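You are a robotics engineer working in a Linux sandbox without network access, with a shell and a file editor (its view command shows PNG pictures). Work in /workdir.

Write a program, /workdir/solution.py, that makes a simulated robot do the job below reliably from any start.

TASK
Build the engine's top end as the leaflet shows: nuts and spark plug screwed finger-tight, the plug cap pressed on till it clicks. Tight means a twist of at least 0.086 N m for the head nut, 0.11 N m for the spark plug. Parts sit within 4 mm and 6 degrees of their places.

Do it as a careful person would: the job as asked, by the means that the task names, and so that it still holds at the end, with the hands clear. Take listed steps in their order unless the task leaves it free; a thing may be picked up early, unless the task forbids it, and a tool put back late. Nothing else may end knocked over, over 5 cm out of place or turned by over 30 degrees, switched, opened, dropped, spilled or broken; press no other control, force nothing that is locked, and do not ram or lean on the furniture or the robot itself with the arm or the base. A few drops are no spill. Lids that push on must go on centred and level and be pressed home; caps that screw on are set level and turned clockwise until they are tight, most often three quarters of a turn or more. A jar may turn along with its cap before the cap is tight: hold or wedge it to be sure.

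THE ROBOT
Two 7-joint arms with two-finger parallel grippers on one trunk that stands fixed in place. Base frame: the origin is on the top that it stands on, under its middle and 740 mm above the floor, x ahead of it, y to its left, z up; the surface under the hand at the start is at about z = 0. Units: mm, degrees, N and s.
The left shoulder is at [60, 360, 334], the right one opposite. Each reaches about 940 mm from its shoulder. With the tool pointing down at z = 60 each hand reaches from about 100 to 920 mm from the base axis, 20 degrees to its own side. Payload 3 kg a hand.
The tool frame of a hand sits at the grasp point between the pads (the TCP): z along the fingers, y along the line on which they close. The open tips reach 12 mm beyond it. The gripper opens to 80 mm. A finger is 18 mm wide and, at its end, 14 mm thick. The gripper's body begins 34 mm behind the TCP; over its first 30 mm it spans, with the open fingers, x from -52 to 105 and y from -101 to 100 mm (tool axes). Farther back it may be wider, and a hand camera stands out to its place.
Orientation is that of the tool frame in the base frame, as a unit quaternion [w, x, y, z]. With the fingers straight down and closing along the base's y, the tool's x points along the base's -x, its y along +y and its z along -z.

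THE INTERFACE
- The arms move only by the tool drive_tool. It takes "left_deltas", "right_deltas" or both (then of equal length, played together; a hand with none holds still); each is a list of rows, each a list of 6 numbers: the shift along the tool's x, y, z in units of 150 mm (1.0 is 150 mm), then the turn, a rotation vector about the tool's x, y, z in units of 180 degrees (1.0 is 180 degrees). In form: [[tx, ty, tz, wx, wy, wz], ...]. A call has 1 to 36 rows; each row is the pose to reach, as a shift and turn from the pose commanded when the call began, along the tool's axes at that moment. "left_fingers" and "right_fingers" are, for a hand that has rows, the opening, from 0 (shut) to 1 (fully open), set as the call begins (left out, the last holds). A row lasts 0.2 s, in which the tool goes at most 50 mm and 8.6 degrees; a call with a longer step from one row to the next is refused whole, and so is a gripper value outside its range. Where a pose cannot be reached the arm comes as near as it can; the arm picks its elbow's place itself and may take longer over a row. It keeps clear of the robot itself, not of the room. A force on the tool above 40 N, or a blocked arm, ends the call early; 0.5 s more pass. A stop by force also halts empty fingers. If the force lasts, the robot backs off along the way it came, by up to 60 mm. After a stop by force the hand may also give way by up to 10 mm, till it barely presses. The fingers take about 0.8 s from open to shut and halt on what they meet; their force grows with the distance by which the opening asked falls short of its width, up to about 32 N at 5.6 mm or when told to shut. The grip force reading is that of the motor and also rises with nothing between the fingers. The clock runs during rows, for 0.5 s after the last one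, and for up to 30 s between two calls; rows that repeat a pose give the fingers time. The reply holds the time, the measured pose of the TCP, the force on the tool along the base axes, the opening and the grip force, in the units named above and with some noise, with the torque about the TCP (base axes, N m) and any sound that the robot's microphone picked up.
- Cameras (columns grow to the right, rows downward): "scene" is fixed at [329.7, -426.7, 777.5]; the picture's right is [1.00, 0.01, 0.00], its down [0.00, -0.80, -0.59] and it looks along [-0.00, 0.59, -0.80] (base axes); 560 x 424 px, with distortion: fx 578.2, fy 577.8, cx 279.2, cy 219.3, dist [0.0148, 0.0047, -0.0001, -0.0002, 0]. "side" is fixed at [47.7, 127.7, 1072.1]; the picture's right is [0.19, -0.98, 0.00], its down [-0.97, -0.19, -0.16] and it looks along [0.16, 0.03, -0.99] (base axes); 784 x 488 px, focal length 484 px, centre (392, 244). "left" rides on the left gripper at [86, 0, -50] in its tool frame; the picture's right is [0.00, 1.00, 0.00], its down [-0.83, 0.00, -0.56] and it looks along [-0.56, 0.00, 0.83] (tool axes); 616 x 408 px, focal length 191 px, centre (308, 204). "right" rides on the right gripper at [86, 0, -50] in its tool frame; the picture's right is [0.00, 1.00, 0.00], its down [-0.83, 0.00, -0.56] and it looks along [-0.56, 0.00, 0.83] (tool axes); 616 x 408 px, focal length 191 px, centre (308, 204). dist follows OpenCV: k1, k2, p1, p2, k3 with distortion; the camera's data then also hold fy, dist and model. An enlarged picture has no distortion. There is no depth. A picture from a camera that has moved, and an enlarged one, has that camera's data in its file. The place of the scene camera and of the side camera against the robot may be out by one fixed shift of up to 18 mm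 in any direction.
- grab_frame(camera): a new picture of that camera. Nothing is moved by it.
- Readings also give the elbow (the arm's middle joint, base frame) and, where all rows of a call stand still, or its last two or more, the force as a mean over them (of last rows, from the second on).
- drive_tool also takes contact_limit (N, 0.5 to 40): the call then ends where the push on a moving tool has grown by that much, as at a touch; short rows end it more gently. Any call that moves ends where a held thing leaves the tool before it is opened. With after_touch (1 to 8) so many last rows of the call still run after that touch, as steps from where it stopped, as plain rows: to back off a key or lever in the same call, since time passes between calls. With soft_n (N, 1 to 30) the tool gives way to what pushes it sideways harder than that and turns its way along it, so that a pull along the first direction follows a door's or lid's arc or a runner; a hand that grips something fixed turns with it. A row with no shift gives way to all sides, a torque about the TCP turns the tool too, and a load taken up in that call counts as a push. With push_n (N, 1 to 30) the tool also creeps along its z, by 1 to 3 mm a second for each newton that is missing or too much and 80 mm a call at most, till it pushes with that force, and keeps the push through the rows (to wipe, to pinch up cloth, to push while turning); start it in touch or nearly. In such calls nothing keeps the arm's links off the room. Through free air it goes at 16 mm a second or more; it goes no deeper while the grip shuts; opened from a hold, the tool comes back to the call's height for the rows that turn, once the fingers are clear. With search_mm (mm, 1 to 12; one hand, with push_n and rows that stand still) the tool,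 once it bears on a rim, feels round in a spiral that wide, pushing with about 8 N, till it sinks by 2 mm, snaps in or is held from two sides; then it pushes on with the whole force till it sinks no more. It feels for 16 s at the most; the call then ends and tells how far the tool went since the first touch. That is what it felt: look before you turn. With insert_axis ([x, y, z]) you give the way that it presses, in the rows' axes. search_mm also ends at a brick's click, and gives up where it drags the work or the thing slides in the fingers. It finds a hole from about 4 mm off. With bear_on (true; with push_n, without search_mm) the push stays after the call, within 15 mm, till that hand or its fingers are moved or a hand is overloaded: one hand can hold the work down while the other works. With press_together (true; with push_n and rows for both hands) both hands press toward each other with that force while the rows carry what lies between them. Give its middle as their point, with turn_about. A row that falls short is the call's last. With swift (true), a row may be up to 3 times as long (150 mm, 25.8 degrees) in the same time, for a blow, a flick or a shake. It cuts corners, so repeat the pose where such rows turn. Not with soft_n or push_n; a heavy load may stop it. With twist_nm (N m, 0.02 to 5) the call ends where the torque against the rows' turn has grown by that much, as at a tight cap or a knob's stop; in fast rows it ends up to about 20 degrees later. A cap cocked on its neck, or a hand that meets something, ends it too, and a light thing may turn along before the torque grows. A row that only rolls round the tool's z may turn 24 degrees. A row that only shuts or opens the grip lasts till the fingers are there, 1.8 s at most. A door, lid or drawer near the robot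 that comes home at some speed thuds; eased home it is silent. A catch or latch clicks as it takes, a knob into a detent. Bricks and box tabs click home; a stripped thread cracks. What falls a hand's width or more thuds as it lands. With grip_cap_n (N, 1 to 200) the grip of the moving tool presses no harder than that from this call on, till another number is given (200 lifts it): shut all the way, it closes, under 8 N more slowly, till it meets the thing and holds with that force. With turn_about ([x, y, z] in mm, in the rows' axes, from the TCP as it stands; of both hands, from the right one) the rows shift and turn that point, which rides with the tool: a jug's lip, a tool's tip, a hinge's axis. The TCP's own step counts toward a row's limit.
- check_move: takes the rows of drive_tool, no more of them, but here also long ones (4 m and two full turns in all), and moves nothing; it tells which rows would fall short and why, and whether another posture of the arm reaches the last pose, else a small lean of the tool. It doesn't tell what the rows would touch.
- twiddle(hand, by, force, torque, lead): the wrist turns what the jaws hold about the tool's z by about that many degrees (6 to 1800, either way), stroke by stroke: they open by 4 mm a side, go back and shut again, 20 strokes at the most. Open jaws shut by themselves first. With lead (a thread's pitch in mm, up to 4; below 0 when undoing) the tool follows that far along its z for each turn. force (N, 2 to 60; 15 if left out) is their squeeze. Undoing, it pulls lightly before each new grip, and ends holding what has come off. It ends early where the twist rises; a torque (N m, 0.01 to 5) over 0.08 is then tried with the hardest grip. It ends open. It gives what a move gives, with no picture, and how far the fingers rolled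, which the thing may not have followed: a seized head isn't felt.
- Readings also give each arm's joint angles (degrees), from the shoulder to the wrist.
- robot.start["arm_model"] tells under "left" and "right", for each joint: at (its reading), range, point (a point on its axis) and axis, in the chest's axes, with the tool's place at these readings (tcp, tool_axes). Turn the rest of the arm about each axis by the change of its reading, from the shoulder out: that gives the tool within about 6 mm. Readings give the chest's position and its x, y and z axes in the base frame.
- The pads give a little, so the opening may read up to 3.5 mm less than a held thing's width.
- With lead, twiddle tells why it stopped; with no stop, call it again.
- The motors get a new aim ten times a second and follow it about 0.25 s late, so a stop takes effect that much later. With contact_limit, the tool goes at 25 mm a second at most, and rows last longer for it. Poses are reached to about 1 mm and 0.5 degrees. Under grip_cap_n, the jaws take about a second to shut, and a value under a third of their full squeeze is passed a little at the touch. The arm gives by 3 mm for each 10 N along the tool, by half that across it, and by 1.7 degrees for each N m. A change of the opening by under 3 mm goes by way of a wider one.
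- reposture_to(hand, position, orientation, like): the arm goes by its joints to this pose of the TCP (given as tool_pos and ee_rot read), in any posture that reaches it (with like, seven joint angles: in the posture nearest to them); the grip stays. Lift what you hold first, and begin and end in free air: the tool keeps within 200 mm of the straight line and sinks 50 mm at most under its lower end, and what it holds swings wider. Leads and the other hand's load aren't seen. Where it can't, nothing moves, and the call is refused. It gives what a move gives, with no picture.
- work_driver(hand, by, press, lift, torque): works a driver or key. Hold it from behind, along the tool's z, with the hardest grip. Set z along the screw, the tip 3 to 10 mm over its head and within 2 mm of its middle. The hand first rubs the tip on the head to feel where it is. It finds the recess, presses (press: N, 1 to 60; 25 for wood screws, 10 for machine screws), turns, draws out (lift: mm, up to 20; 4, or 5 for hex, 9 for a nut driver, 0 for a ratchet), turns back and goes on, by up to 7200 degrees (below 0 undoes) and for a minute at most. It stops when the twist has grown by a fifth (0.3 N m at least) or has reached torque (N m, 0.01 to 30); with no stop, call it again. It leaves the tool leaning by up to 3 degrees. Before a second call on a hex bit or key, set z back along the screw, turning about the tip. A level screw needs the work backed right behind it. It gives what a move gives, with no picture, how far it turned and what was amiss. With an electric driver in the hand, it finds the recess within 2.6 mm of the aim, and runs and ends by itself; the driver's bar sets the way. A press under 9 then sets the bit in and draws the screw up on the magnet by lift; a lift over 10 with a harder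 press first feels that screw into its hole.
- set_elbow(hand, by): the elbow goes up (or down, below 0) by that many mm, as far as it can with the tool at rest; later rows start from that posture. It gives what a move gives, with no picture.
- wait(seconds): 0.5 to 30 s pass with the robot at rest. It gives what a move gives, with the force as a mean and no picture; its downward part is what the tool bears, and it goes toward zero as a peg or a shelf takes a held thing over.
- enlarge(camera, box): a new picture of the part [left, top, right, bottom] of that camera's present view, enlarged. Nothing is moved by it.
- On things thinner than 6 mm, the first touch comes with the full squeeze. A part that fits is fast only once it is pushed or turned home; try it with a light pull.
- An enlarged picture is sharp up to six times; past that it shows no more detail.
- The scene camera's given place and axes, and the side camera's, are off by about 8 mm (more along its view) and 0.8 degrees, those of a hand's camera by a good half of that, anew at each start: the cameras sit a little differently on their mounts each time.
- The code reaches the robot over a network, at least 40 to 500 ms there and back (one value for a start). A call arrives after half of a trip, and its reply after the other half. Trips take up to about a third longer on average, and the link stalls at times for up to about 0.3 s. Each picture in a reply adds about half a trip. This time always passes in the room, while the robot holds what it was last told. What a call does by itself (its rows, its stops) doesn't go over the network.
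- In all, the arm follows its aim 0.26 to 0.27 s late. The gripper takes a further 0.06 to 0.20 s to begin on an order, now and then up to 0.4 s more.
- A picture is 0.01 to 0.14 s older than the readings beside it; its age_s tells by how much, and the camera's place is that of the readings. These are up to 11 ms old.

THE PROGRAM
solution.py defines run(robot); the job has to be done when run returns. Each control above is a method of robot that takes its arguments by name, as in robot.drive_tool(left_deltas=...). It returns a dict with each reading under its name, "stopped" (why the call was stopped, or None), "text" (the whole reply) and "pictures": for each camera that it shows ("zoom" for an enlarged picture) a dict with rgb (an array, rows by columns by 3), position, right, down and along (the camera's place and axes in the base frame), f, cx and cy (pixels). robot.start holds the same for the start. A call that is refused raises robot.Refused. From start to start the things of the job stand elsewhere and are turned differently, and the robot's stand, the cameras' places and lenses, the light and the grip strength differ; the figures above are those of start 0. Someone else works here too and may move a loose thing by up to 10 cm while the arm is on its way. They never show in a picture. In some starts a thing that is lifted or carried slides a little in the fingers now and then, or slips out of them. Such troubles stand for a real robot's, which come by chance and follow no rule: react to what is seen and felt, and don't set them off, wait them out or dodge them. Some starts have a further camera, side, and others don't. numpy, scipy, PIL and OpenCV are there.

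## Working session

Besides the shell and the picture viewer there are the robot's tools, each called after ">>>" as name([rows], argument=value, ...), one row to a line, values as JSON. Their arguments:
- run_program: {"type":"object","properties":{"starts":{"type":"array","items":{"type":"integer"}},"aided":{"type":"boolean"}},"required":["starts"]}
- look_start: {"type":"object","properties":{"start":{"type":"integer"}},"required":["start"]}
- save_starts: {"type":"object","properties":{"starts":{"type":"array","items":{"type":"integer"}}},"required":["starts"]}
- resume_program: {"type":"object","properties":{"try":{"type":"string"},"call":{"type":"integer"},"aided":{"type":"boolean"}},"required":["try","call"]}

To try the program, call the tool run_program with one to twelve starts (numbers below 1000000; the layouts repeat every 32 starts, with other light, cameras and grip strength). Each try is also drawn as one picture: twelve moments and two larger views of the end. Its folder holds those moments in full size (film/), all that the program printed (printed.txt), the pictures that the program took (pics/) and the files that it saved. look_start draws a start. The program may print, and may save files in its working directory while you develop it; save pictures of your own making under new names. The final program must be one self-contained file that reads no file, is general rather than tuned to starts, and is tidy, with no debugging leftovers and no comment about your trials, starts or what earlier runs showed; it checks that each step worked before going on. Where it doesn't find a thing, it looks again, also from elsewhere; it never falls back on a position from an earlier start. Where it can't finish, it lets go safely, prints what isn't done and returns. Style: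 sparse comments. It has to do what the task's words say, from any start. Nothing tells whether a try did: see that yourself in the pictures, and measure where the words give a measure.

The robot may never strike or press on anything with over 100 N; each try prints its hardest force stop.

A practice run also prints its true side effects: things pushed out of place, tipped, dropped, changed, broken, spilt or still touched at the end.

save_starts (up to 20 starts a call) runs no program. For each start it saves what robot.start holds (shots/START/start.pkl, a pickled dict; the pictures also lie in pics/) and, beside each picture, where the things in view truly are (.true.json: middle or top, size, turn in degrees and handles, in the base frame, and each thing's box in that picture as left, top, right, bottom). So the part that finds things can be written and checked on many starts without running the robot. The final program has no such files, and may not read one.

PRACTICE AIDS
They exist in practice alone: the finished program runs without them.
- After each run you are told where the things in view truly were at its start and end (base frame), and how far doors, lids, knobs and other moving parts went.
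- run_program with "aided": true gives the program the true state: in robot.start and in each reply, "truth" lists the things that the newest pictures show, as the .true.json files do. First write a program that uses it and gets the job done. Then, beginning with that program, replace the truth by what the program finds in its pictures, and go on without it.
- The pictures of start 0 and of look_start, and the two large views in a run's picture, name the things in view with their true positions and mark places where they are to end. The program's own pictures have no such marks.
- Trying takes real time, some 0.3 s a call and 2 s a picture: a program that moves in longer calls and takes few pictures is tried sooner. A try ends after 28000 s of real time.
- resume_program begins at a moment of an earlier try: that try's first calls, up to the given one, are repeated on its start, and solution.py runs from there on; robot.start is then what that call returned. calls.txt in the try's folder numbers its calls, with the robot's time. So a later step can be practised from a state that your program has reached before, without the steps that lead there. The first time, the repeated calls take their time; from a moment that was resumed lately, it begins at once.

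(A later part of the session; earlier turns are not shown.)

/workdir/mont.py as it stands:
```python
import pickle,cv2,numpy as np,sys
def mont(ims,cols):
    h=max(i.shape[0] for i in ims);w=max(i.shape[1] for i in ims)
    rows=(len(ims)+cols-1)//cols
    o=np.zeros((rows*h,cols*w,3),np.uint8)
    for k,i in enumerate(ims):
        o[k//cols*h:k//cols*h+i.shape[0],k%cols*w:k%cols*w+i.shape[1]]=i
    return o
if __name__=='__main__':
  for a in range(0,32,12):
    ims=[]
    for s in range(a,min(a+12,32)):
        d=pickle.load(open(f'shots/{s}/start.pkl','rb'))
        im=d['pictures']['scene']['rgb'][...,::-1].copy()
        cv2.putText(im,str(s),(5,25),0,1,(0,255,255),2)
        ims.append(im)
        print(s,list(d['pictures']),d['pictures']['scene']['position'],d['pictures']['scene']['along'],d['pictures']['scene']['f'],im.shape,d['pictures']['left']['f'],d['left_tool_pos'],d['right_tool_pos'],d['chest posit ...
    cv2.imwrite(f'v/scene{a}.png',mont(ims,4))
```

View /workdir/v/scene0.png

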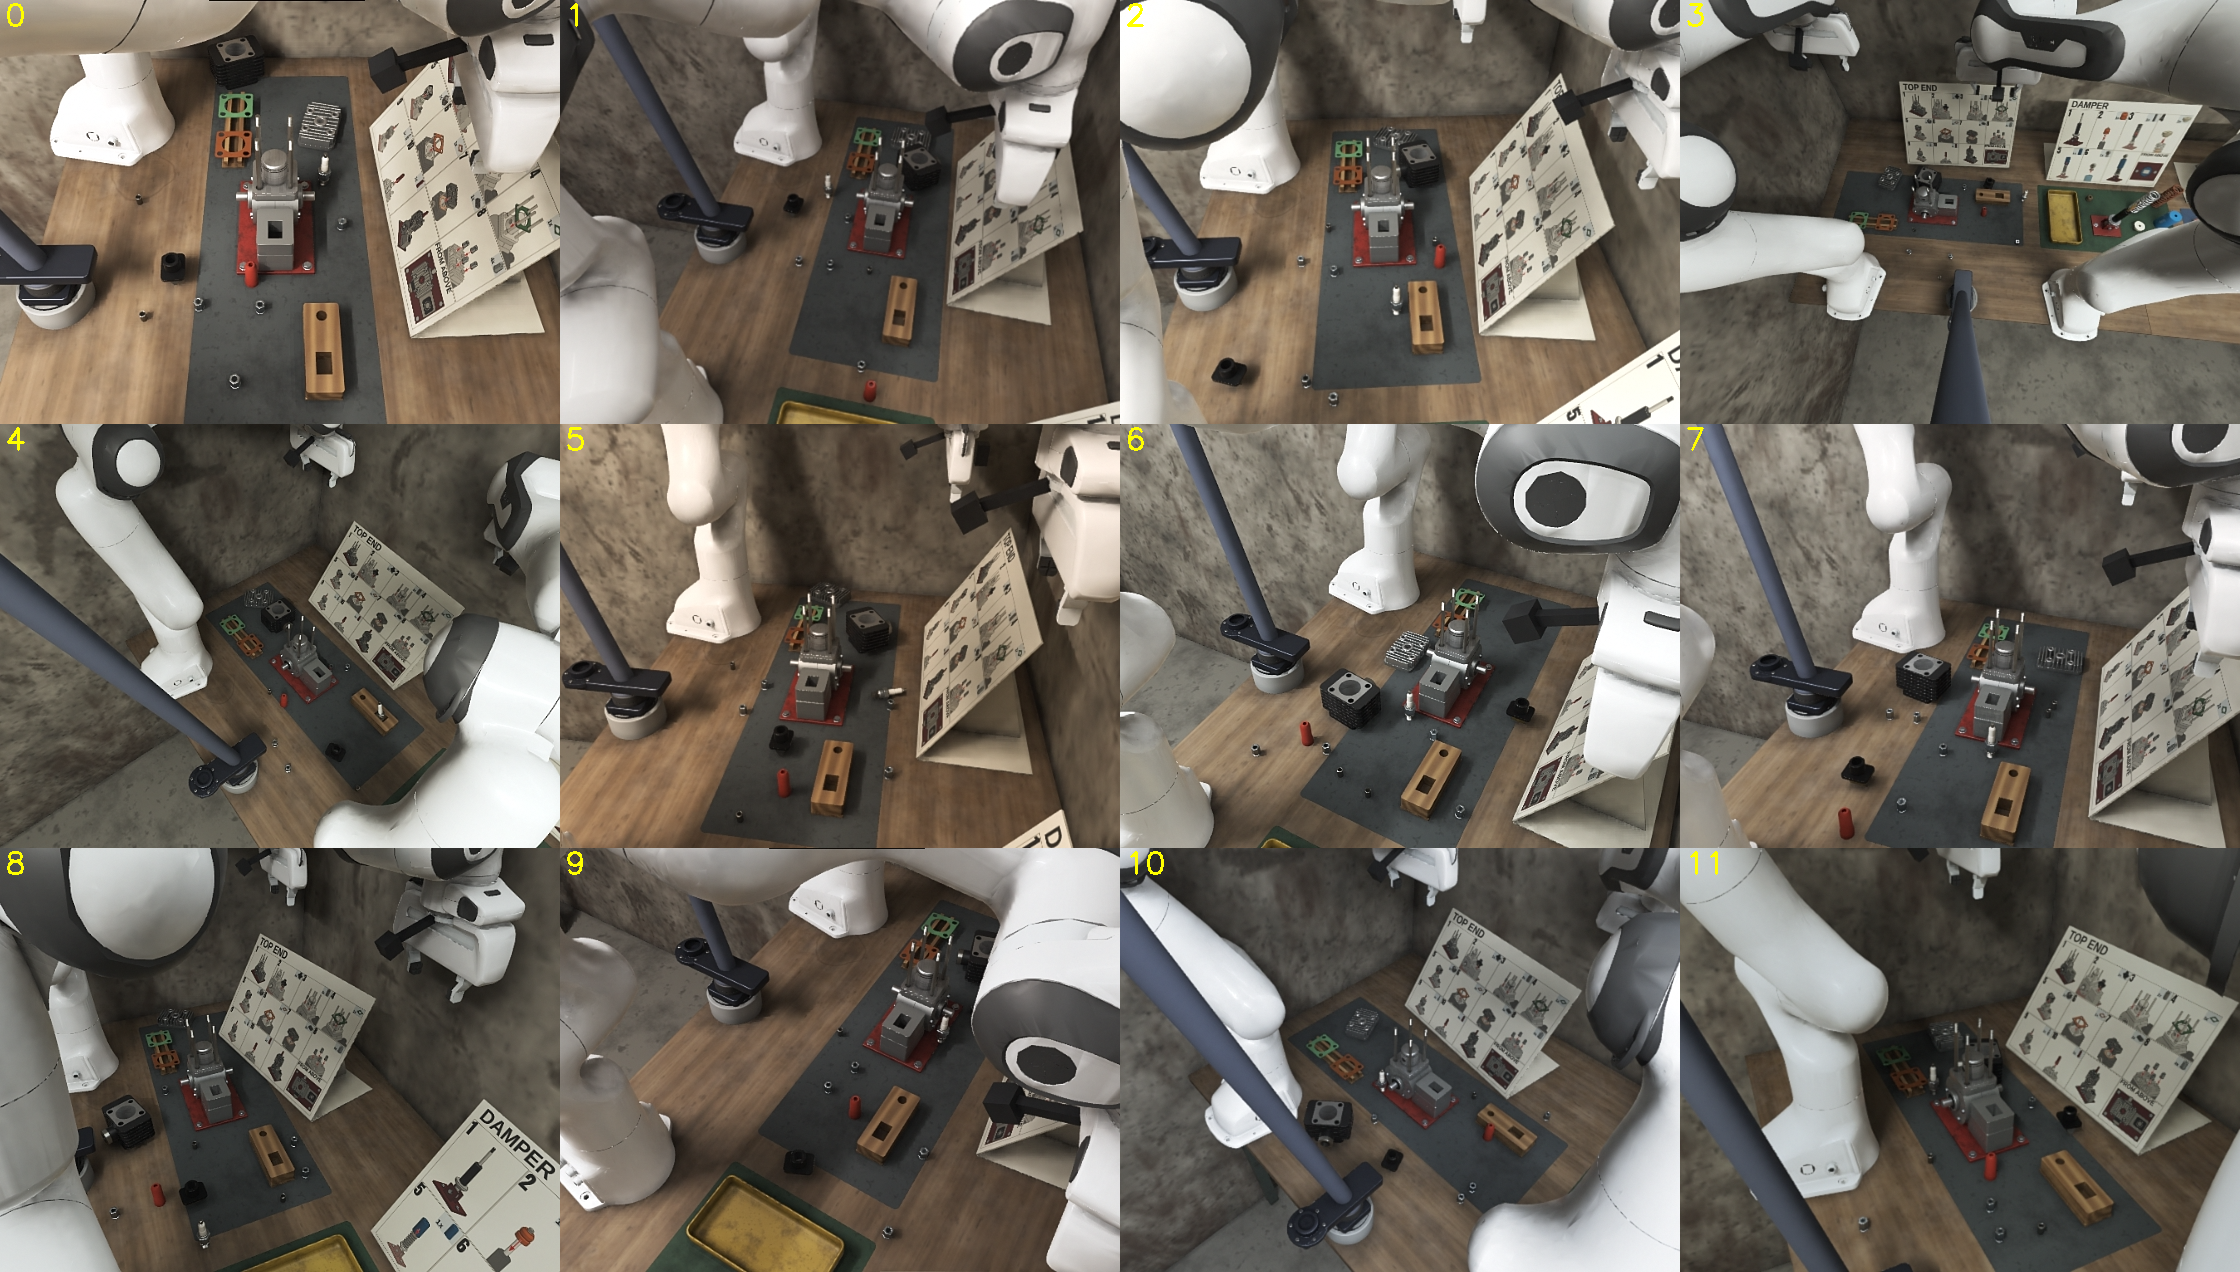

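View /workdir/v/scene12.png

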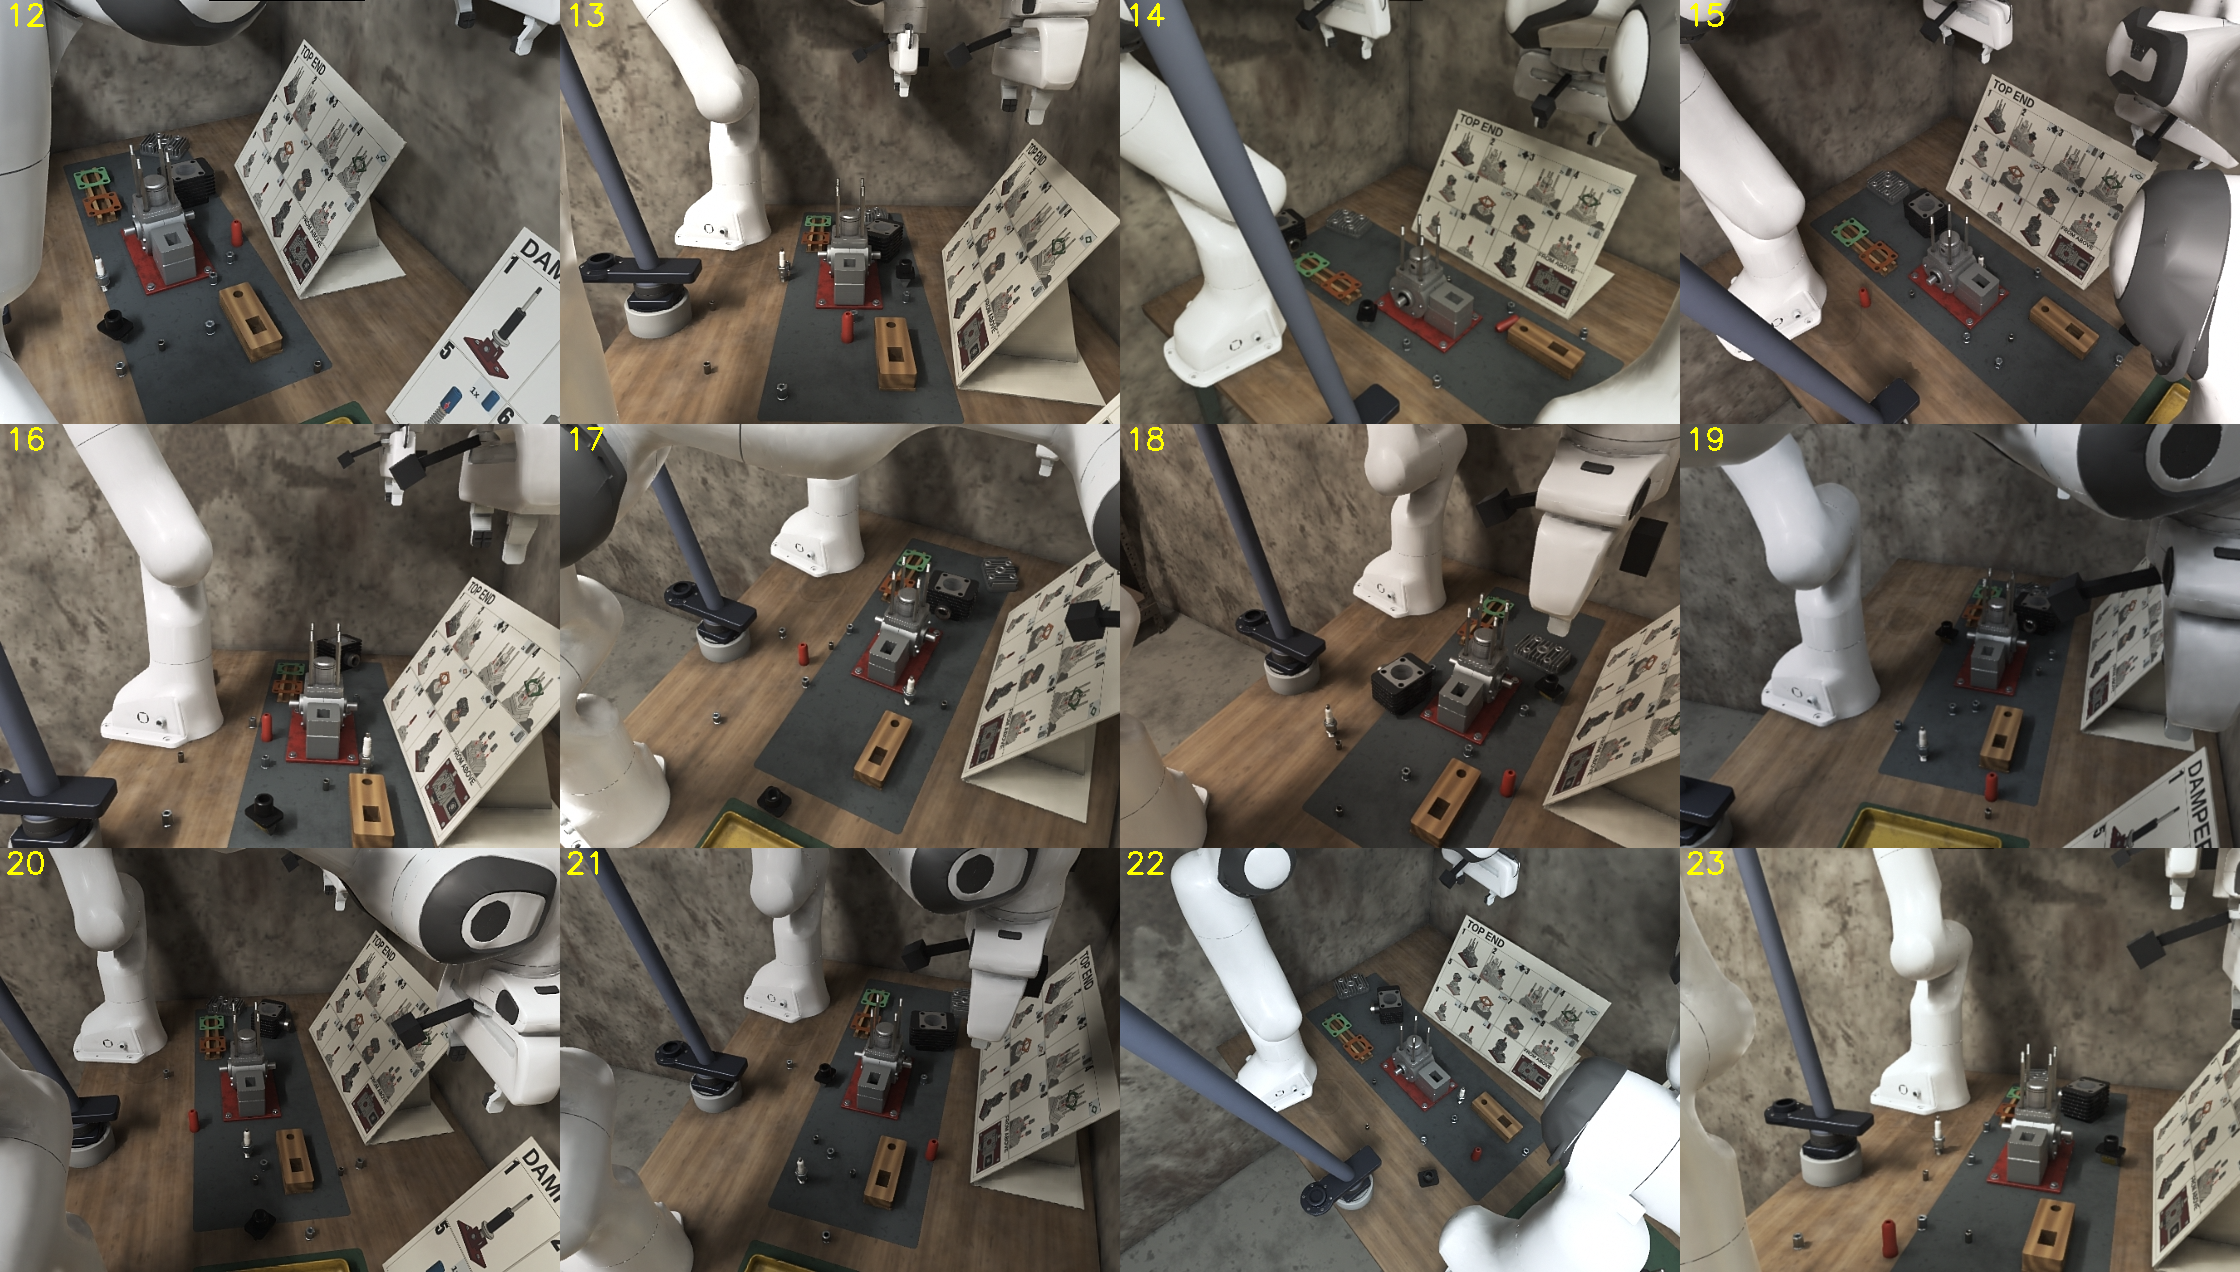

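```bash
cd /workdir; python3 - <<'E'
import json,glob
for s in range(32):
    seen={}
    for f in glob.glob(f'shots/{s}/pics/*.true.json'):
        for t in json.load(open(f))['things']:
            seen[(t['name'],tuple(t['centre']))]=t
    print(s,' | '.join(f"{k[0].split()[-1][:4] if 'gasket' not in k[0] else k[0][:1]+'g'} {int(k[1][0])},{int(k[1][1])},{int(k[1][2])} y{int(t['yaw'])}"+(f" T{t['tilt']}" if t['tilt'] else '') for k,t in sorted(seen.items())))
E
```

```text
0 bg 245,400,19 y-90 | barr 239,516,33 y-159 | head 402,352,12 y76 | hg 245,300,19 y-90 | nut 207,-15,9 y-167 | nut 265,-132,9 y-38 | nut 298,-20,9 y-155 | nut 427,130,9 y156 | dowe 92,183,8 y31 | dowe 128,-33,8 y69 | cap 284,28,25 y165 | valv 167,38,25 y95 | plug 402,225,36 y-83 | leaf 598,147,133 y-88
1 bg 245,400,19 y-90 | barr 391,295,33 y128 | head 356,420,12 y176 | hg 245,300,19 y-90 | nut 170,-13,9 y48 | nut 234,-10,9 y80 | nut 246,122,9 y117 | nut 333,-211,9 y52 | dowe 299,259,8 y120 | dowe 315,-7,8 y-85 | cap 354,-255,25 y98 | valv 124,122,25 y-96 | plug 187,190,36 y75 | leaf 571,155,133 y-91
2 bg 245,400,19 y-90 | barr 392,305,33 y-74 | head 358,444,12 y-25 | hg 245,300,19 y-90 | nut 162,53,9 y130 | nut 192,-198,9 y111 | nut 225,26,9 y-32 | nut 236,-231,9 y16 | dowe 209,142,8 y-69 | dowe 420,93,8 y122 | cap 425,39,25 y-132 | valv 77,-189,25 y-17 | plug 338,-67,36 y-43 | leaf 592,76,133 y-96
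3 bg 245,400,19 y-90 | barr 417,170,33 y-107 | head 440,321,12 y165 | hg 245,300,19 y-90 | nut 140,51,9 y107 | nut 144,198,9 y160 | nut 211,-185,9 y-62 | nut 426,22,9 y-79 | dowe 62,80,8 y19 | dowe 228,193,8 y112 | cap 316,-58,25 y145 | valv 438,-74,25 y-18 | plug 393,-209,36 y-65 | leaf 622,59,133 y-88
4 bg 245,400,19 y-90 | barr 376,317,33 y-1 | head 385,449,12 y138 | hg 245,300,19 y-90 | nut 103,-68,9 y-177 | nut 117,4,9 y-158 | nut 392,89,9 y-115 | nut 432,61,9 y51 | dowe 207,-209,8 y112 | cap 208,83,25 y62 | valv 220,-114,25 y112 | plug 385,-108,40 y28 T24 | leaf 597,127,133 y-94
5 bg 245,400,19 y-90 | barr 405,324,33 y123 | head 279,511,12 y156 | hg 245,300,19 y-90 | nut 187,49,9 y-40 | nut 208,128,9 y-118 | nut 465,106,9 y106 | nut 473,-63,9 y-159 | dowe 123,179,8 y-153 | dowe 256,-182,8 y100 | cap 310,-121,25 y141 | valv 285,-33,25 y90 | plug 460,139,10 y111 T90 | leaf 618,187,133 y-91
6 bg 245,400,19 y-90 | barr 185,-3,33 y170 | head 202,178,12 y-91 | leaf 584,-515,133 y-90 | hg 245,300,19 y-90 | nut 85,-174,9 y-79 | nut 192,-115,9 y102 | nut 346,-1,9 y-36 | nut 448,-122,9 y-172 | dowe 241,-146,8 y-156 | dowe 303,-159,8 y24 | cap 150,-112,25 y-16 | valv 468,108,25 y179 | plug 286,23,36 y-44 | leaf 626,111,133 y-91
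7 bg 245,400,19 y-90 | barr 162,161,33 y167 | head 412,339,12 y4 | hg 245,300,19 y-90 | nut 128,50,9 y-113 | nut 180,56,9 y54 | nut 233,-143,9 y-33 | nut 255,-9,9 y33 | dowe 414,148,8 y20 | dowe 422,177,8 y-104 | cap 174,-208,25 y3 | valv 148,-117,25 y0 | plug 334,13,36 y68 | leaf 602,138,133 y-89
8 bg 245,400,19 y-90 | barr 121,81,33 y-69 | head 311,497,12 y151 | hg 245,300,19 y-90 | nut 80,-106,9 y121 | nut 223,191,9 y-129 | nut 433,-153,9 y-118 | nut 444,-72,9 y-67 | dowe 248,-4,8 y-89 | dowe 370,-190,8 y35 | cap 158,-107,25 y-5 | valv 218,-131,25 y4 | plug 215,-219,36 y-76 | leaf 549,199,133 y-77
9 bg 245,400,19 y-90 | barr 363,332,33 y-74 | head 427,475,12 y130 | leaf 584,-515,133 y-90 | hg 245,300,19 y-90 | nut 259,-76,9 y-28 | nut 277,-15,9 y152 | nut 457,-105,9 y150 | nut 470,-249,9 y-33 | dowe 211,43,8 y48 | dowe 401,222,8 y-97 | cap 323,-94,25 y-32 | valv 301,-231,25 y25 | plug 379,125,42 y-69 | leaf 601,160,133 y-83
10 bg 245,400,19 y-90 | barr 96,181,33 y-48 | head 382,400,12 y-154 | hg 245,300,19 y-90 | nut 188,-127,9 y112 | nut 193,139,9 y-45 | nut 224,-127,9 y-22 | nut 489,-133,9 y-132 | dowe 218,-214,8 y-73 | dowe 413,23,8 y-60 | cap 347,-71,25 y33 | valv 142,24,25 y22 | plug 267,192,42 y165 | leaf 592,158,133 y-99
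11 bg 245,600,19 y-90 | barr 391,471,33 y-110 | head 389,640,12 y-96 | leaf 584,-315,133 y-90 | hg 245,500,19 y-90 | nut 55,183,9 y-35 | nut 232,81,9 y107 | nut 246,136,9 y44 | nut 442,334,9 y3 | dowe 200,272,8 y-18 | dowe 293,64,8 y-108 | cap 278,199,25 y164 | valv 465,243,25 y-101 | plug 282,456,36 y-165 | leaf 616,351,133 y-85
12 bg 245,400,19 y-90 | barr 407,289,33 y-179 | head 419,479,12 y141 | hg 245,300,19 y-90 | nut 189,-94,9 y36 | nut 328,-73,9 y-157 | nut 369,26,9 y-115 | nut 413,64,9 y-148 | dowe 252,-76,8 y-24 | dowe 439,-205,8 y25 | cap 443,105,25 y136 | valv 199,-29,25 y-58 | plug 203,87,36 y-166 | leaf 601,126,133 y-98
13 bg 245,400,19 y-90 | barr 382,263,33 y-120 | head 374,456,12 y5 | hg 245,300,19 y-90 | nut 193,182,9 y123 | nut 228,-168,9 y33 | nut 327,6,9 y-96 | nut 425,69,9 y112 | dowe 79,34,8 y162 | dowe 114,-123,8 y-24 | cap 317,-44,25 y94 | valv 429,131,25 y-94 | plug 190,139,36 y-67 | leaf 593,45,133 y-98
14 bg 245,400,19 y-90 | barr 260,505,33 y-7 | head 412,459,12 y-77 | hg 245,300,19 y-90 | nut 198,7,9 y-175 | nut 224,100,9 y-66 | nut 435,14,9 y35 | nut 470,-124,9 y-166 | dowe 118,69,8 y-150 | dowe 415,154,8 y46 | cap 391,-6,9 y-106 T90 | valv 221,199,25 y35 | plug 253,-250,36 y72 | leaf 590,124,133 y-92
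15 bg 245,400,19 y-90 | barr 406,303,33 y86 | head 406,457,12 y-88 | hg 245,300,19 y-90 | nut 240,31,9 y-141 | nut 244,-48,9 y57 | nut 404,-206,9 y51 | nut 459,29,9 y169 | dowe 234,180,8 y-52 | dowe 299,-32,8 y-70 | cap 156,236,25 y-132 | valv 461,-197,25 y-94 | plug 368,113,42 y88 | leaf 594,141,133 y-91
16 bg 245,600,19 y-90 | barr 366,666,33 y41 | head 35,563,12 y-72 | hg 245,500,19 y-90 | nut 111,78,9 y-178 | nut 189,354,9 y-52 | nut 228,226,9 y-152 | nut 389,472,9 y-40 | dowe 88,228,8 y-47 | dowe 326,173,8 y-67 | cap 221,312,25 y-104 | valv 244,77,25 y-41 | plug 389,223,36 y113 | leaf 552,276,133 y-87
17 bg 245,400,19 y-90 | barr 364,290,33 y2 | head 432,449,12 y-63 | hg 245,300,19 y-90 | nut 90,72,9 y7 | nut 96,-160,9 y70 | nut 195,-20,9 y-108 | nut 208,142,9 y142 | dowe 195,85,8 y-3 | dowe 443,46,8 y-14 | cap 164,29,25 y-154 | valv 276,-257,25 y-7 | plug 382,30,36 y28 | leaf 596,137,133 y-86
18 bg 245,400,19 y-90 | barr 196,68,33 y-105 | head 387,310,12 y170 | hg 245,300,19 y-90 | nut 222,153,9 y153 | nut 306,-78,9 y-42 | nut 369,15,9 y-95 | nut 413,148,9 y61 | dowe 181,-90,8 y-112 | dowe 258,-186,8 y79 | cap 451,-17,25 y127 | valv 434,209,25 y-17 | plug 151,-72,36 y94 | leaf 600,197,133 y-89
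19 bg 245,800,19 y-90 | barr 379,694,33 y-10 | head 362,829,12 y142 | leaf 584,-115,133 y-90 | hg 245,700,19 y-90 | nut 198,297,9 y24 | nut 280,366,9 y121 | nut 319,384,9 y-179 | nut 434,589,9 y-9 | dowe 396,152,8 y-150 | dowe 416,524,8 y-133 | stop 415,-65,10 y-90 | cap 393,191,25 y124 | valv 203,587,25 y-14 | plug 265,241,36 y-162 | leaf 606,586,133 y-89
20 bg 245,400,19 y-90 | barr 403,368,33 y63 | head 287,497,12 y-21 | leaf 584,-515,133 y-90 | hg 245,300,19 y-90 | nut 138,205,9 y37 | nut 329,-91,9 y127 | nut 387,-241,9 y163 | nut 506,-108,9 y171 | dowe 310,-124,8 y-160 | dowe 467,-122,8 y176 | stop 415,-465,10 y-90 | cap 202,28,25 y151 | valv 309,-226,25 y46 | plug 302,-55,36 y-79 | leaf 609,158,133 y-85
21 bg 245,400,19 y-90 | barr 401,306,33 y-169 | head 466,451,12 y-85 | hg 245,300,19 y-90 | nut 116,122,9 y-71 | nut 276,-78,9 y9 | nut 319,-235,9 y-16 | nut 412,161,9 y-45 | dowe 240,-56,8 y-52 | dowe 328,-108,8 y-101 | cap 458,-25,25 y122 | valv 208,98,25 y83 | plug 243,-143,36 y-93 | leaf 623,148,133 y-88
22 bg 245,400,19 y-90 | barr 387,352,33 y-122 | head 367,498,12 y-18 | leaf 584,-515,133 y-90 | hg 245,300,19 y-90 | nut 165,-264,9 y173 | nut 205,-18,9 y-170 | nut 303,-25,9 y-20 | nut 375,-199,9 y-11 | dowe 120,99,8 y95 | dowe 214,190,8 y129 | cap 275,-129,25 y28 | valv 146,-101,25 y-29 | plug 353,5,36 y86 | leaf 589,90,133 y-84
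23 bg 245,400,19 y-90 | barr 372,365,33 y-113 | head 254,507,12 y105 | leaf 584,-515,133 y-90 | hg 245,300,19 y-90 | nut 60,-192,9 y-62 | nut 205,-104,9 y19 | nut 208,229,9 y-99 | nut 218,95,9 y-160 | dowe 161,21,8 y171 | dowe 278,-115,8 y-173 | cap 186,-169,25 y-138 | valv 447,163,25 y-15 | tray 325,-355,15 y-90 | plug 150,116,36 y77 | leaf 614,108,133 y-91
24 bg 245,400,19 y-90 | barr 136,64,33 y-73 | head 425,364,12 y-56 | hg 245,300,19 y-90 | nut 220,188,9 y-147 | nut 271,-40,9 y-18 | nut 330,-94,9 y-125 | nut 331,-7,9 y60 | dowe 434,168,8 y89 | dowe 464,38,8 y-44 | cap 466,123,25 y123 | valv 278,-183,25 y37 | plug 387,248,36 y-164 | leaf 608,84,133 y-94
25 bg 245,400,19 y-90 | barr 136,174,33 y152 | head 361,373,12 y39 | leaf 584,-515,133 y-90 | hg 245,300,19 y-90 | nut 233,-30,9 y-56 | nut 260,-243,9 y86 | nut 268,-40,9 y-117 | nut 435,-14,9 y-117 | dowe 326,-241,8 y-133 | dowe 402,78,8 y-75 | cap 319,-128,25 y166 | valv 240,-96,25 y-39 | plug 214,-156,36 y-23 | leaf 579,218,133 y-93
26 bg 245,400,19 y-90 | barr 365,316,33 y-90 | head 366,458,12 y90 | hg 245,300,19 y-90 | nut 184,-43,9 y-13 | nut 284,-232,9 y130 | nut 298,-157,9 y-93 | nut 315,-21,9 y124 | dowe 173,226,8 y127 | dowe 236,-177,8 y-12 | cap 136,69,25 y-23 | valv 471,164,25 y177 | plug 284,-94,36 y36 | leaf 623,181,133 y-89
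27 bg 245,400,19 y-90 | barr 43,184,33 y163 | head 423,455,12 y-43 | hg 245,300,19 y-90 | nut 146,160,9 y18 | nut 302,-57,9 y87 | nut 331,-148,9 y128 | nut 367,279,9 y-81 | dowe 207,56,8 y-56 | dowe 249,210,8 y-40 | cap 105,-166,25 y102 | valv 305,-4,25 y-14 | plug 231,222,10 y-171 T90 | leaf 570,39,133 y-83
28 bg 245,400,19 y-90 | barr 365,306,33 y-74 | head 406,434,12 y-85 | hg 245,300,19 y-90 | nut 112,-114,9 y-175 | nut 327,-152,9 y-10 | nut 435,212,9 y-49 | nut 444,149,9 y32 | dowe 319,-16,8 y-101 | dowe 382,-196,8 y-66 | cap 329,-109,25 y-33 | valv 263,56,31 y53 | plug 440,-51,36 y-81 | leaf 609,127,133 y-84
29 bg 245,800,19 y-90 | barr 134,520,33 y164 | head 88,660,12 y-72 | leaf 584,-115,133 y-90 | hg 245,700,19 y-90 | nut 218,594,9 y-175 | nut 320,318,9 y54 | nut 413,545,9 y20 | nut 446,585,9 y-125 | dowe 59,219,8 y-20 | dowe 217,509,8 y175 | stop 415,-65,10 y-90 | cap 447,284,25 y-105 | valv 305,221,25 y68 | plug 282,278,36 y-173
30 bg 245,400,19 y-90 | barr 397,337,33 y-162 | head 389,483,12 y-145 | hg 245,300,19 y-90 | nut 111,93,9 y151 | nut 308,287,9 y-69 | nut 318,9,9 y-106 | nut 449,65,9 y170 | dowe 425,116,8 y-124 | dowe 442,150,8 y-96 | cap 307,-47,25 y-79 | valv 199,162,25 y74 | plug 326,-147,36 y123 | leaf 610,109,133 y-91
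31 bg 195,400,19 y-90 | barr 313,301,33 y116 | head 344,433,12 y-27 | hg 195,300,19 y-90 | nut 119,-89,9 y-168 | nut 153,173,9 y-104 | nut 157,216,9 y142 | nut 195,-45,9 y-144 | dowe 283,1,8 y-69 | dowe 416,65,8 y111 | cap 127,33,25 y38 | valv 382,139,25 y30 | plug 216,248,36 y88 | leaf 546,240,133 y-89
```

```bash
cd /workdir; cat > lib0.py <<'E'
import numpy as np, cv2
from scipy.spatial.transform import Rotation as Rot
def q2R(q): return Rot.from_quat([q[1],q[2],q[3],q[0]]).as_matrix()
def R2q(R):
    q=Rot.from_matrix(R).as_quat(); return [q[3],q[0],q[1],q[2]]
DOWN=np.diag([-1.,1,-1])
def Rz(a): return Rot.from_euler('z',a,degrees=True).as_matrix()
def Ry(a): return Rot.from_euler('y',a,degrees=True).as_matrix()
def Rx(a): return Rot.from_euler('x',a,degrees=True).as_matrix()
E
cat lib0.py > solution.py; cat >> solution.py <<'E'
def run(robot):
    r=robot.reposture_to(hand='right',position=[400,-350,400],orientation=R2q(DOWN))
    print(r['text'])
    r=robot.grab_frame(camera='side')
    print(r['text'])
    for b in [(335,0,440,75),(430,0,540,75),(335,35,440,110),(430,35,540,110),(335,70,440,145),(430,70,540,145),(365,150,475,245)]:
        r=robot.enlarge(camera='side',box=list(b))
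        print(r['text'],{k:(v if k!='rgb' else v.shape) for k,v in r['pictures']['zoom'].items()})
    for b in [(225,110,325,210),(225,190,325,290)]:
        r=robot.enlarge(camera='scene',box=list(b))
    R=Ry(-20)@DOWN
    r=robot.reposture_to(hand='left',position=[470,150,300],orientation=R2q(R))
    print(r['text'])
    r=robot.grab_frame(camera='left')
    print(r['text'])
    for y in (40,120,200):
      for x in (150,250,350):
        r=robot.enlarge(camera='left',box=[x,y,x+120,y+100])
E
```

```text
(no output)
```

>>> run_program(starts=[0], aided=true)

```text
start 0: the program ran to its end; ended at 6 s after 22 calls; force stops 0; side effects: none; picture: runs/003_start0/film.png
truly, at the start (base frame, mm): hollow dowel middle [92.0, 183.0, 8.0], turned 31.0 degrees; hollow dowel middle [128.0, -33.0, 8.0], turned 69.0 degrees; base gasket middle [245.0, 400.0, 19.0], turned -90.0 degrees; head gasket middle [245.0, 300.0, 19.0], turned -90.0 degrees; cylinder barrel middle [239.0, 516.0, 33.0], turned -159.0 degrees; cylinder head middle [402.0, 352.0, 12.0], turned 76.0 degrees; reed valve middle [167.0, 38.0, 25.0], turned 95.0 degrees; head nut middle [427.0, 130.0, 9.0], turned 156.0 degrees; head nut middle [298.0, -20.0, 9.0], turned -155.0 degrees; head nut middle [207.0, -15.0, 9.0], turned -167.0 degrees; head nut middle [265.0, -132.0, 9.0], turned -38.0 degrees; spark plug middle [402.0, 225.0, 36.0], turned -83.0 degrees; plug cap middle [284.0, 28.0, 25.0], turned 165.0 degrees; top end leaflet middle [598.0, 147.0, 133.0], turned -88.0 degrees
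truly, at the end (base frame, mm): base gasket middle [245.0, 400.0, 19.0], turned -90.0 degrees; head gasket middle [245.0, 300.0, 19.0], turned -90.0 degrees; cylinder barrel middle [239.0, 516.0, 33.0], turned -159.0 degrees; cylinder head middle [402.0, 352.0, 12.0], turned 76.0 degrees; reed valve middle [167.0, 38.0, 25.0], turned 95.0 degrees; head nut middle [427.0, 130.0, 9.0], turned 156.0 degrees; head nut middle [298.0, -20.0, 9.0], turned -155.0 degrees; head nut middle [207.0, -15.0, 9.0], turned -167.0 degrees; head nut middle [265.0, -132.0, 9.0], turned -38.0 degrees; spark plug middle [402.0, 225.0, 36.0], turned -83.0 degrees; plug cap middle [284.0, 28.0, 25.0], turned 165.0 degrees; top end leaflet middle [598.0, 147.0, 133.0], turned -88.0 degrees; damper leaflet middle [584.0, -515.0, 133.0], turned -90.0 degrees; scrap tray middle [325.0, -355.0, 15.0], turned -90.0 degrees; perished bump stop middle [415.0, -465.0, 10.0], turned -90.0 degrees; new spring middle [385.0, -630.0, 59.0], turned -90.0 degrees
s own {'position': array([  47.7,  127.7, 1072.1]), 'right': array([ 0.191 , -0.9816,  0.    ]), 'down': array([-0.9688, -0.1885, -0.1612]), 'along': array([ 0.1582,  0.0308, -0.9869]), 'f': 3147.6, 'cx': -213.1, 'cy': 1587.6, 'age_s': 0.045, 'rgb': (488, 784, 3)}
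6.51 times; it has an f, cx and cy of its own {'position': array([  47.7,  127.7, 1072.1]), 'right': array([ 0.191 , -0.9816,  0.    ]), 'down': array([-0.9688, -0.1885, -0.1612]), 'along': array([ 0.1582,  0.0308, -0.9869]), 'f': 3147.6, 'cx': 421.3, 'cy': 1359.9, 'age_s': 0.031, 'rgb': (488, 784, 3)}
6.51 times; it has an f, cx and cy of its own {'position': array([  47.7,  127.7, 1072.1]), 'right': array([ 0.191 , -0.9816,  0.    ]), 'down': array([-0.9688, -0.1885, -0.1612]), 'along': array([ 0.1582,  0.0308, -0.9869]), 'f': 3147.6, 'cx': -213.1, 'cy': 1359.9, 'age_s': 0.027, 'rgb': (488, 784, 3)}
6.51 times; it has an f, cx and cy of its own {'position': array([  47.7,  127.7, 1072.1]), 'right': array([ 0.191 , -0.9816,  0.    ]), 'down': array([-0.9688, -0.1885, -0.1612]), 'along': array([ 0.1582,  0.0308, -0.9869]), 'f': 3147.6, 'cx': 421.3, 'cy': 1132.2, 'age_s': 0.014, 'rgb': (488, 784, 3)}
6.51 times; it has an f, cx and cy of its own {'position': array([  47.7,  127.7, 1072.1]), 'right': array([ 0.191 , -0.9816,  0.    ]), 'down': array([-0.9688, -0.1885, -0.1612]), 'along': array([ 0.1582,  0.0308, -0.9869]), 'f': 3147.6, 'cx': -213.1, 'cy': 1132.2, 'age_s': 0.033, 'rgb': (488, 784, 3)}
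5.14 times; it has an f, cx and cy of its own {'position': array([  47.7,  127.7, 1072.1]), 'right': array([ 0.191 , -0.9816,  0.    ]), 'down': array([-0.9688, -0.1885, -0.1612]), 'along': array([ 0.1582,  0.0308, -0.9869]), 'f': 2484.9, 'cx': 248.2, 'cy': 482.9, 'age_s': 0.019, 'rgb': (488, 784, 3)}
time_s: 5.1
left_tool_pos: [470.0, 149.7, 299.8]
left_ee_rot: [0.175, 0.0, 0.984, 0.002]
left_wrist_force: [-0.2, 0.1, -0.6]
left_ft_torque: [-0.02, -0.01, 0.0]
left_grip_width: 80.1
left_gripper_force: 0.0
left_joint angles: [14.2, -20.4, 14.9, 150.7, -9.0, 31.9, 36.0]
left_elbow: [20.5, 347.2, 659.7]
right_tool_pos: [399.7, -350.4, 399.7]
right_ee_rot: [-0.002, -0.002, 1.0, 0.001]
right_wrist_force: [0.4, 0.8, 0.1]
right_ft_torque: [0.01, 0.01, 0.02]
right_grip_width: 80.1
right_gripper_force: 0.0
right_joint angles: [1.6, -39.9, 0.0, 145.3, 0.1, 74.8, 1.4]
right_elbow: [-80.3, -362.7, 626.8]
chest position: [0.0, -0.1, 333.9]
chest axes: [[1.0, -0.0001, 0.0], [0.0001, 1.0, 0.0], [0.0, 0.0, 1.0]]
taken
```

```bash
cd /workdir; ls runs runs/003_start0 runs/003_start0/pics; cat runs/003_start0/calls.txt | cut -c1-200; python3 - <<'E'
from mont import mont
import cv2,glob
f=sorted(glob.glob('runs/003_start0/pics/*zoom*.png'));print(f)
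cv2.imwrite('v/a.png',mont([cv2.imread(x) for x in f[:6]],2))
cv2.imwrite('v/b.png',mont([cv2.imread(x) for x in f[6:9]],2))
cv2.imwrite('v/c.png',mont([cv2.imread(x) for x in f[9:]],3))
E
```

```text
runs:
003_start0

runs/003_start0:
calls.txt
film
film.png
pics
printed.txt
solution.py

runs/003_start0/pics:
000_left.json
000_left.png
000_right.json
000_right.png
000_scene.json
000_scene.png
000_side.json
000_side.png
002_side.json
002_side.png
003_zoom.json
003_zoom.png
004_zoom.json
004_zoom.png
005_zoom.json
005_zoom.png
006_zoom.json
006_zoom.png
007_zoom.json
007_zoom.png
008_zoom.json
008_zoom.png
009_zoom.json
009_zoom.png
010_zoom.json
010_zoom.png
011_zoom.json
011_zoom.png
014_left.json
014_left.png
015_zoom.json
015_zoom.png
016_zoom.json
016_zoom.png
017_zoom.json
017_zoom.png
018_zoom.json
018_zoom.png
019_zoom.json
019_zoom.png
020_zoom.json
020_zoom.png
021_zoom.json
021_zoom.png
022_zoom.json
022_zoom.png
023_zoom.json
023_zoom.png
1 2.0 s reposture_to
2 2.1 s grab_frame
3 2.2 s enlarge
4 2.3 s enlarge
5 2.5 s enlarge
6 2.6 s enlarge
7 2.7 s enlarge
8 2.8 s enlarge
9 3.0 s enlarge
10 3.1 s enlarge
11 3.2 s enlarge
12 5.1 s reposture_to
13 5.2 s grab_frame
14 5.3 s enlarge
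15 5.5 s enlarge
16 5.6 s enlarge
17 5.7 s enlarge
18 5.8 s enlarge
19 5.9 s enlarge
20 6.0 s enlarge
21 6.2 s enlarge
22 6.3 s enlarge
['runs/003_start0/pics/003_zoom.png', 'runs/003_start0/pics/004_zoom.png', 'runs/003_start0/pics/005_zoom.png', 'runs/003_start0/pics/006_zoom.png', 'runs/003_start0/pics/007_zoom.png', 'runs/003_start0/pics/008_zoom.png', 'runs/003_start0/pics/009_zoom.png', 'runs/003_start0/pics/010_zoom.png', 'runs/003_start0/pics/011_zoom.png', 'runs/003_start0/pics/015_zoom.png', 'runs/003_start0/pics/016_zoom.png', 'runs/003_start0/pics/017_zoom.png', 'runs/003_start0/pics/018_zoom.png', 'runs/003_start0/pics/019_zoom.png', 'runs/003_start0/pics/020_zoom.png', 'runs/003_start0/pics/021_zoom.png', 'runs/003_start0/pics/022_zoom.png', 'runs/003_start0/pics/023_zoom.png']
```

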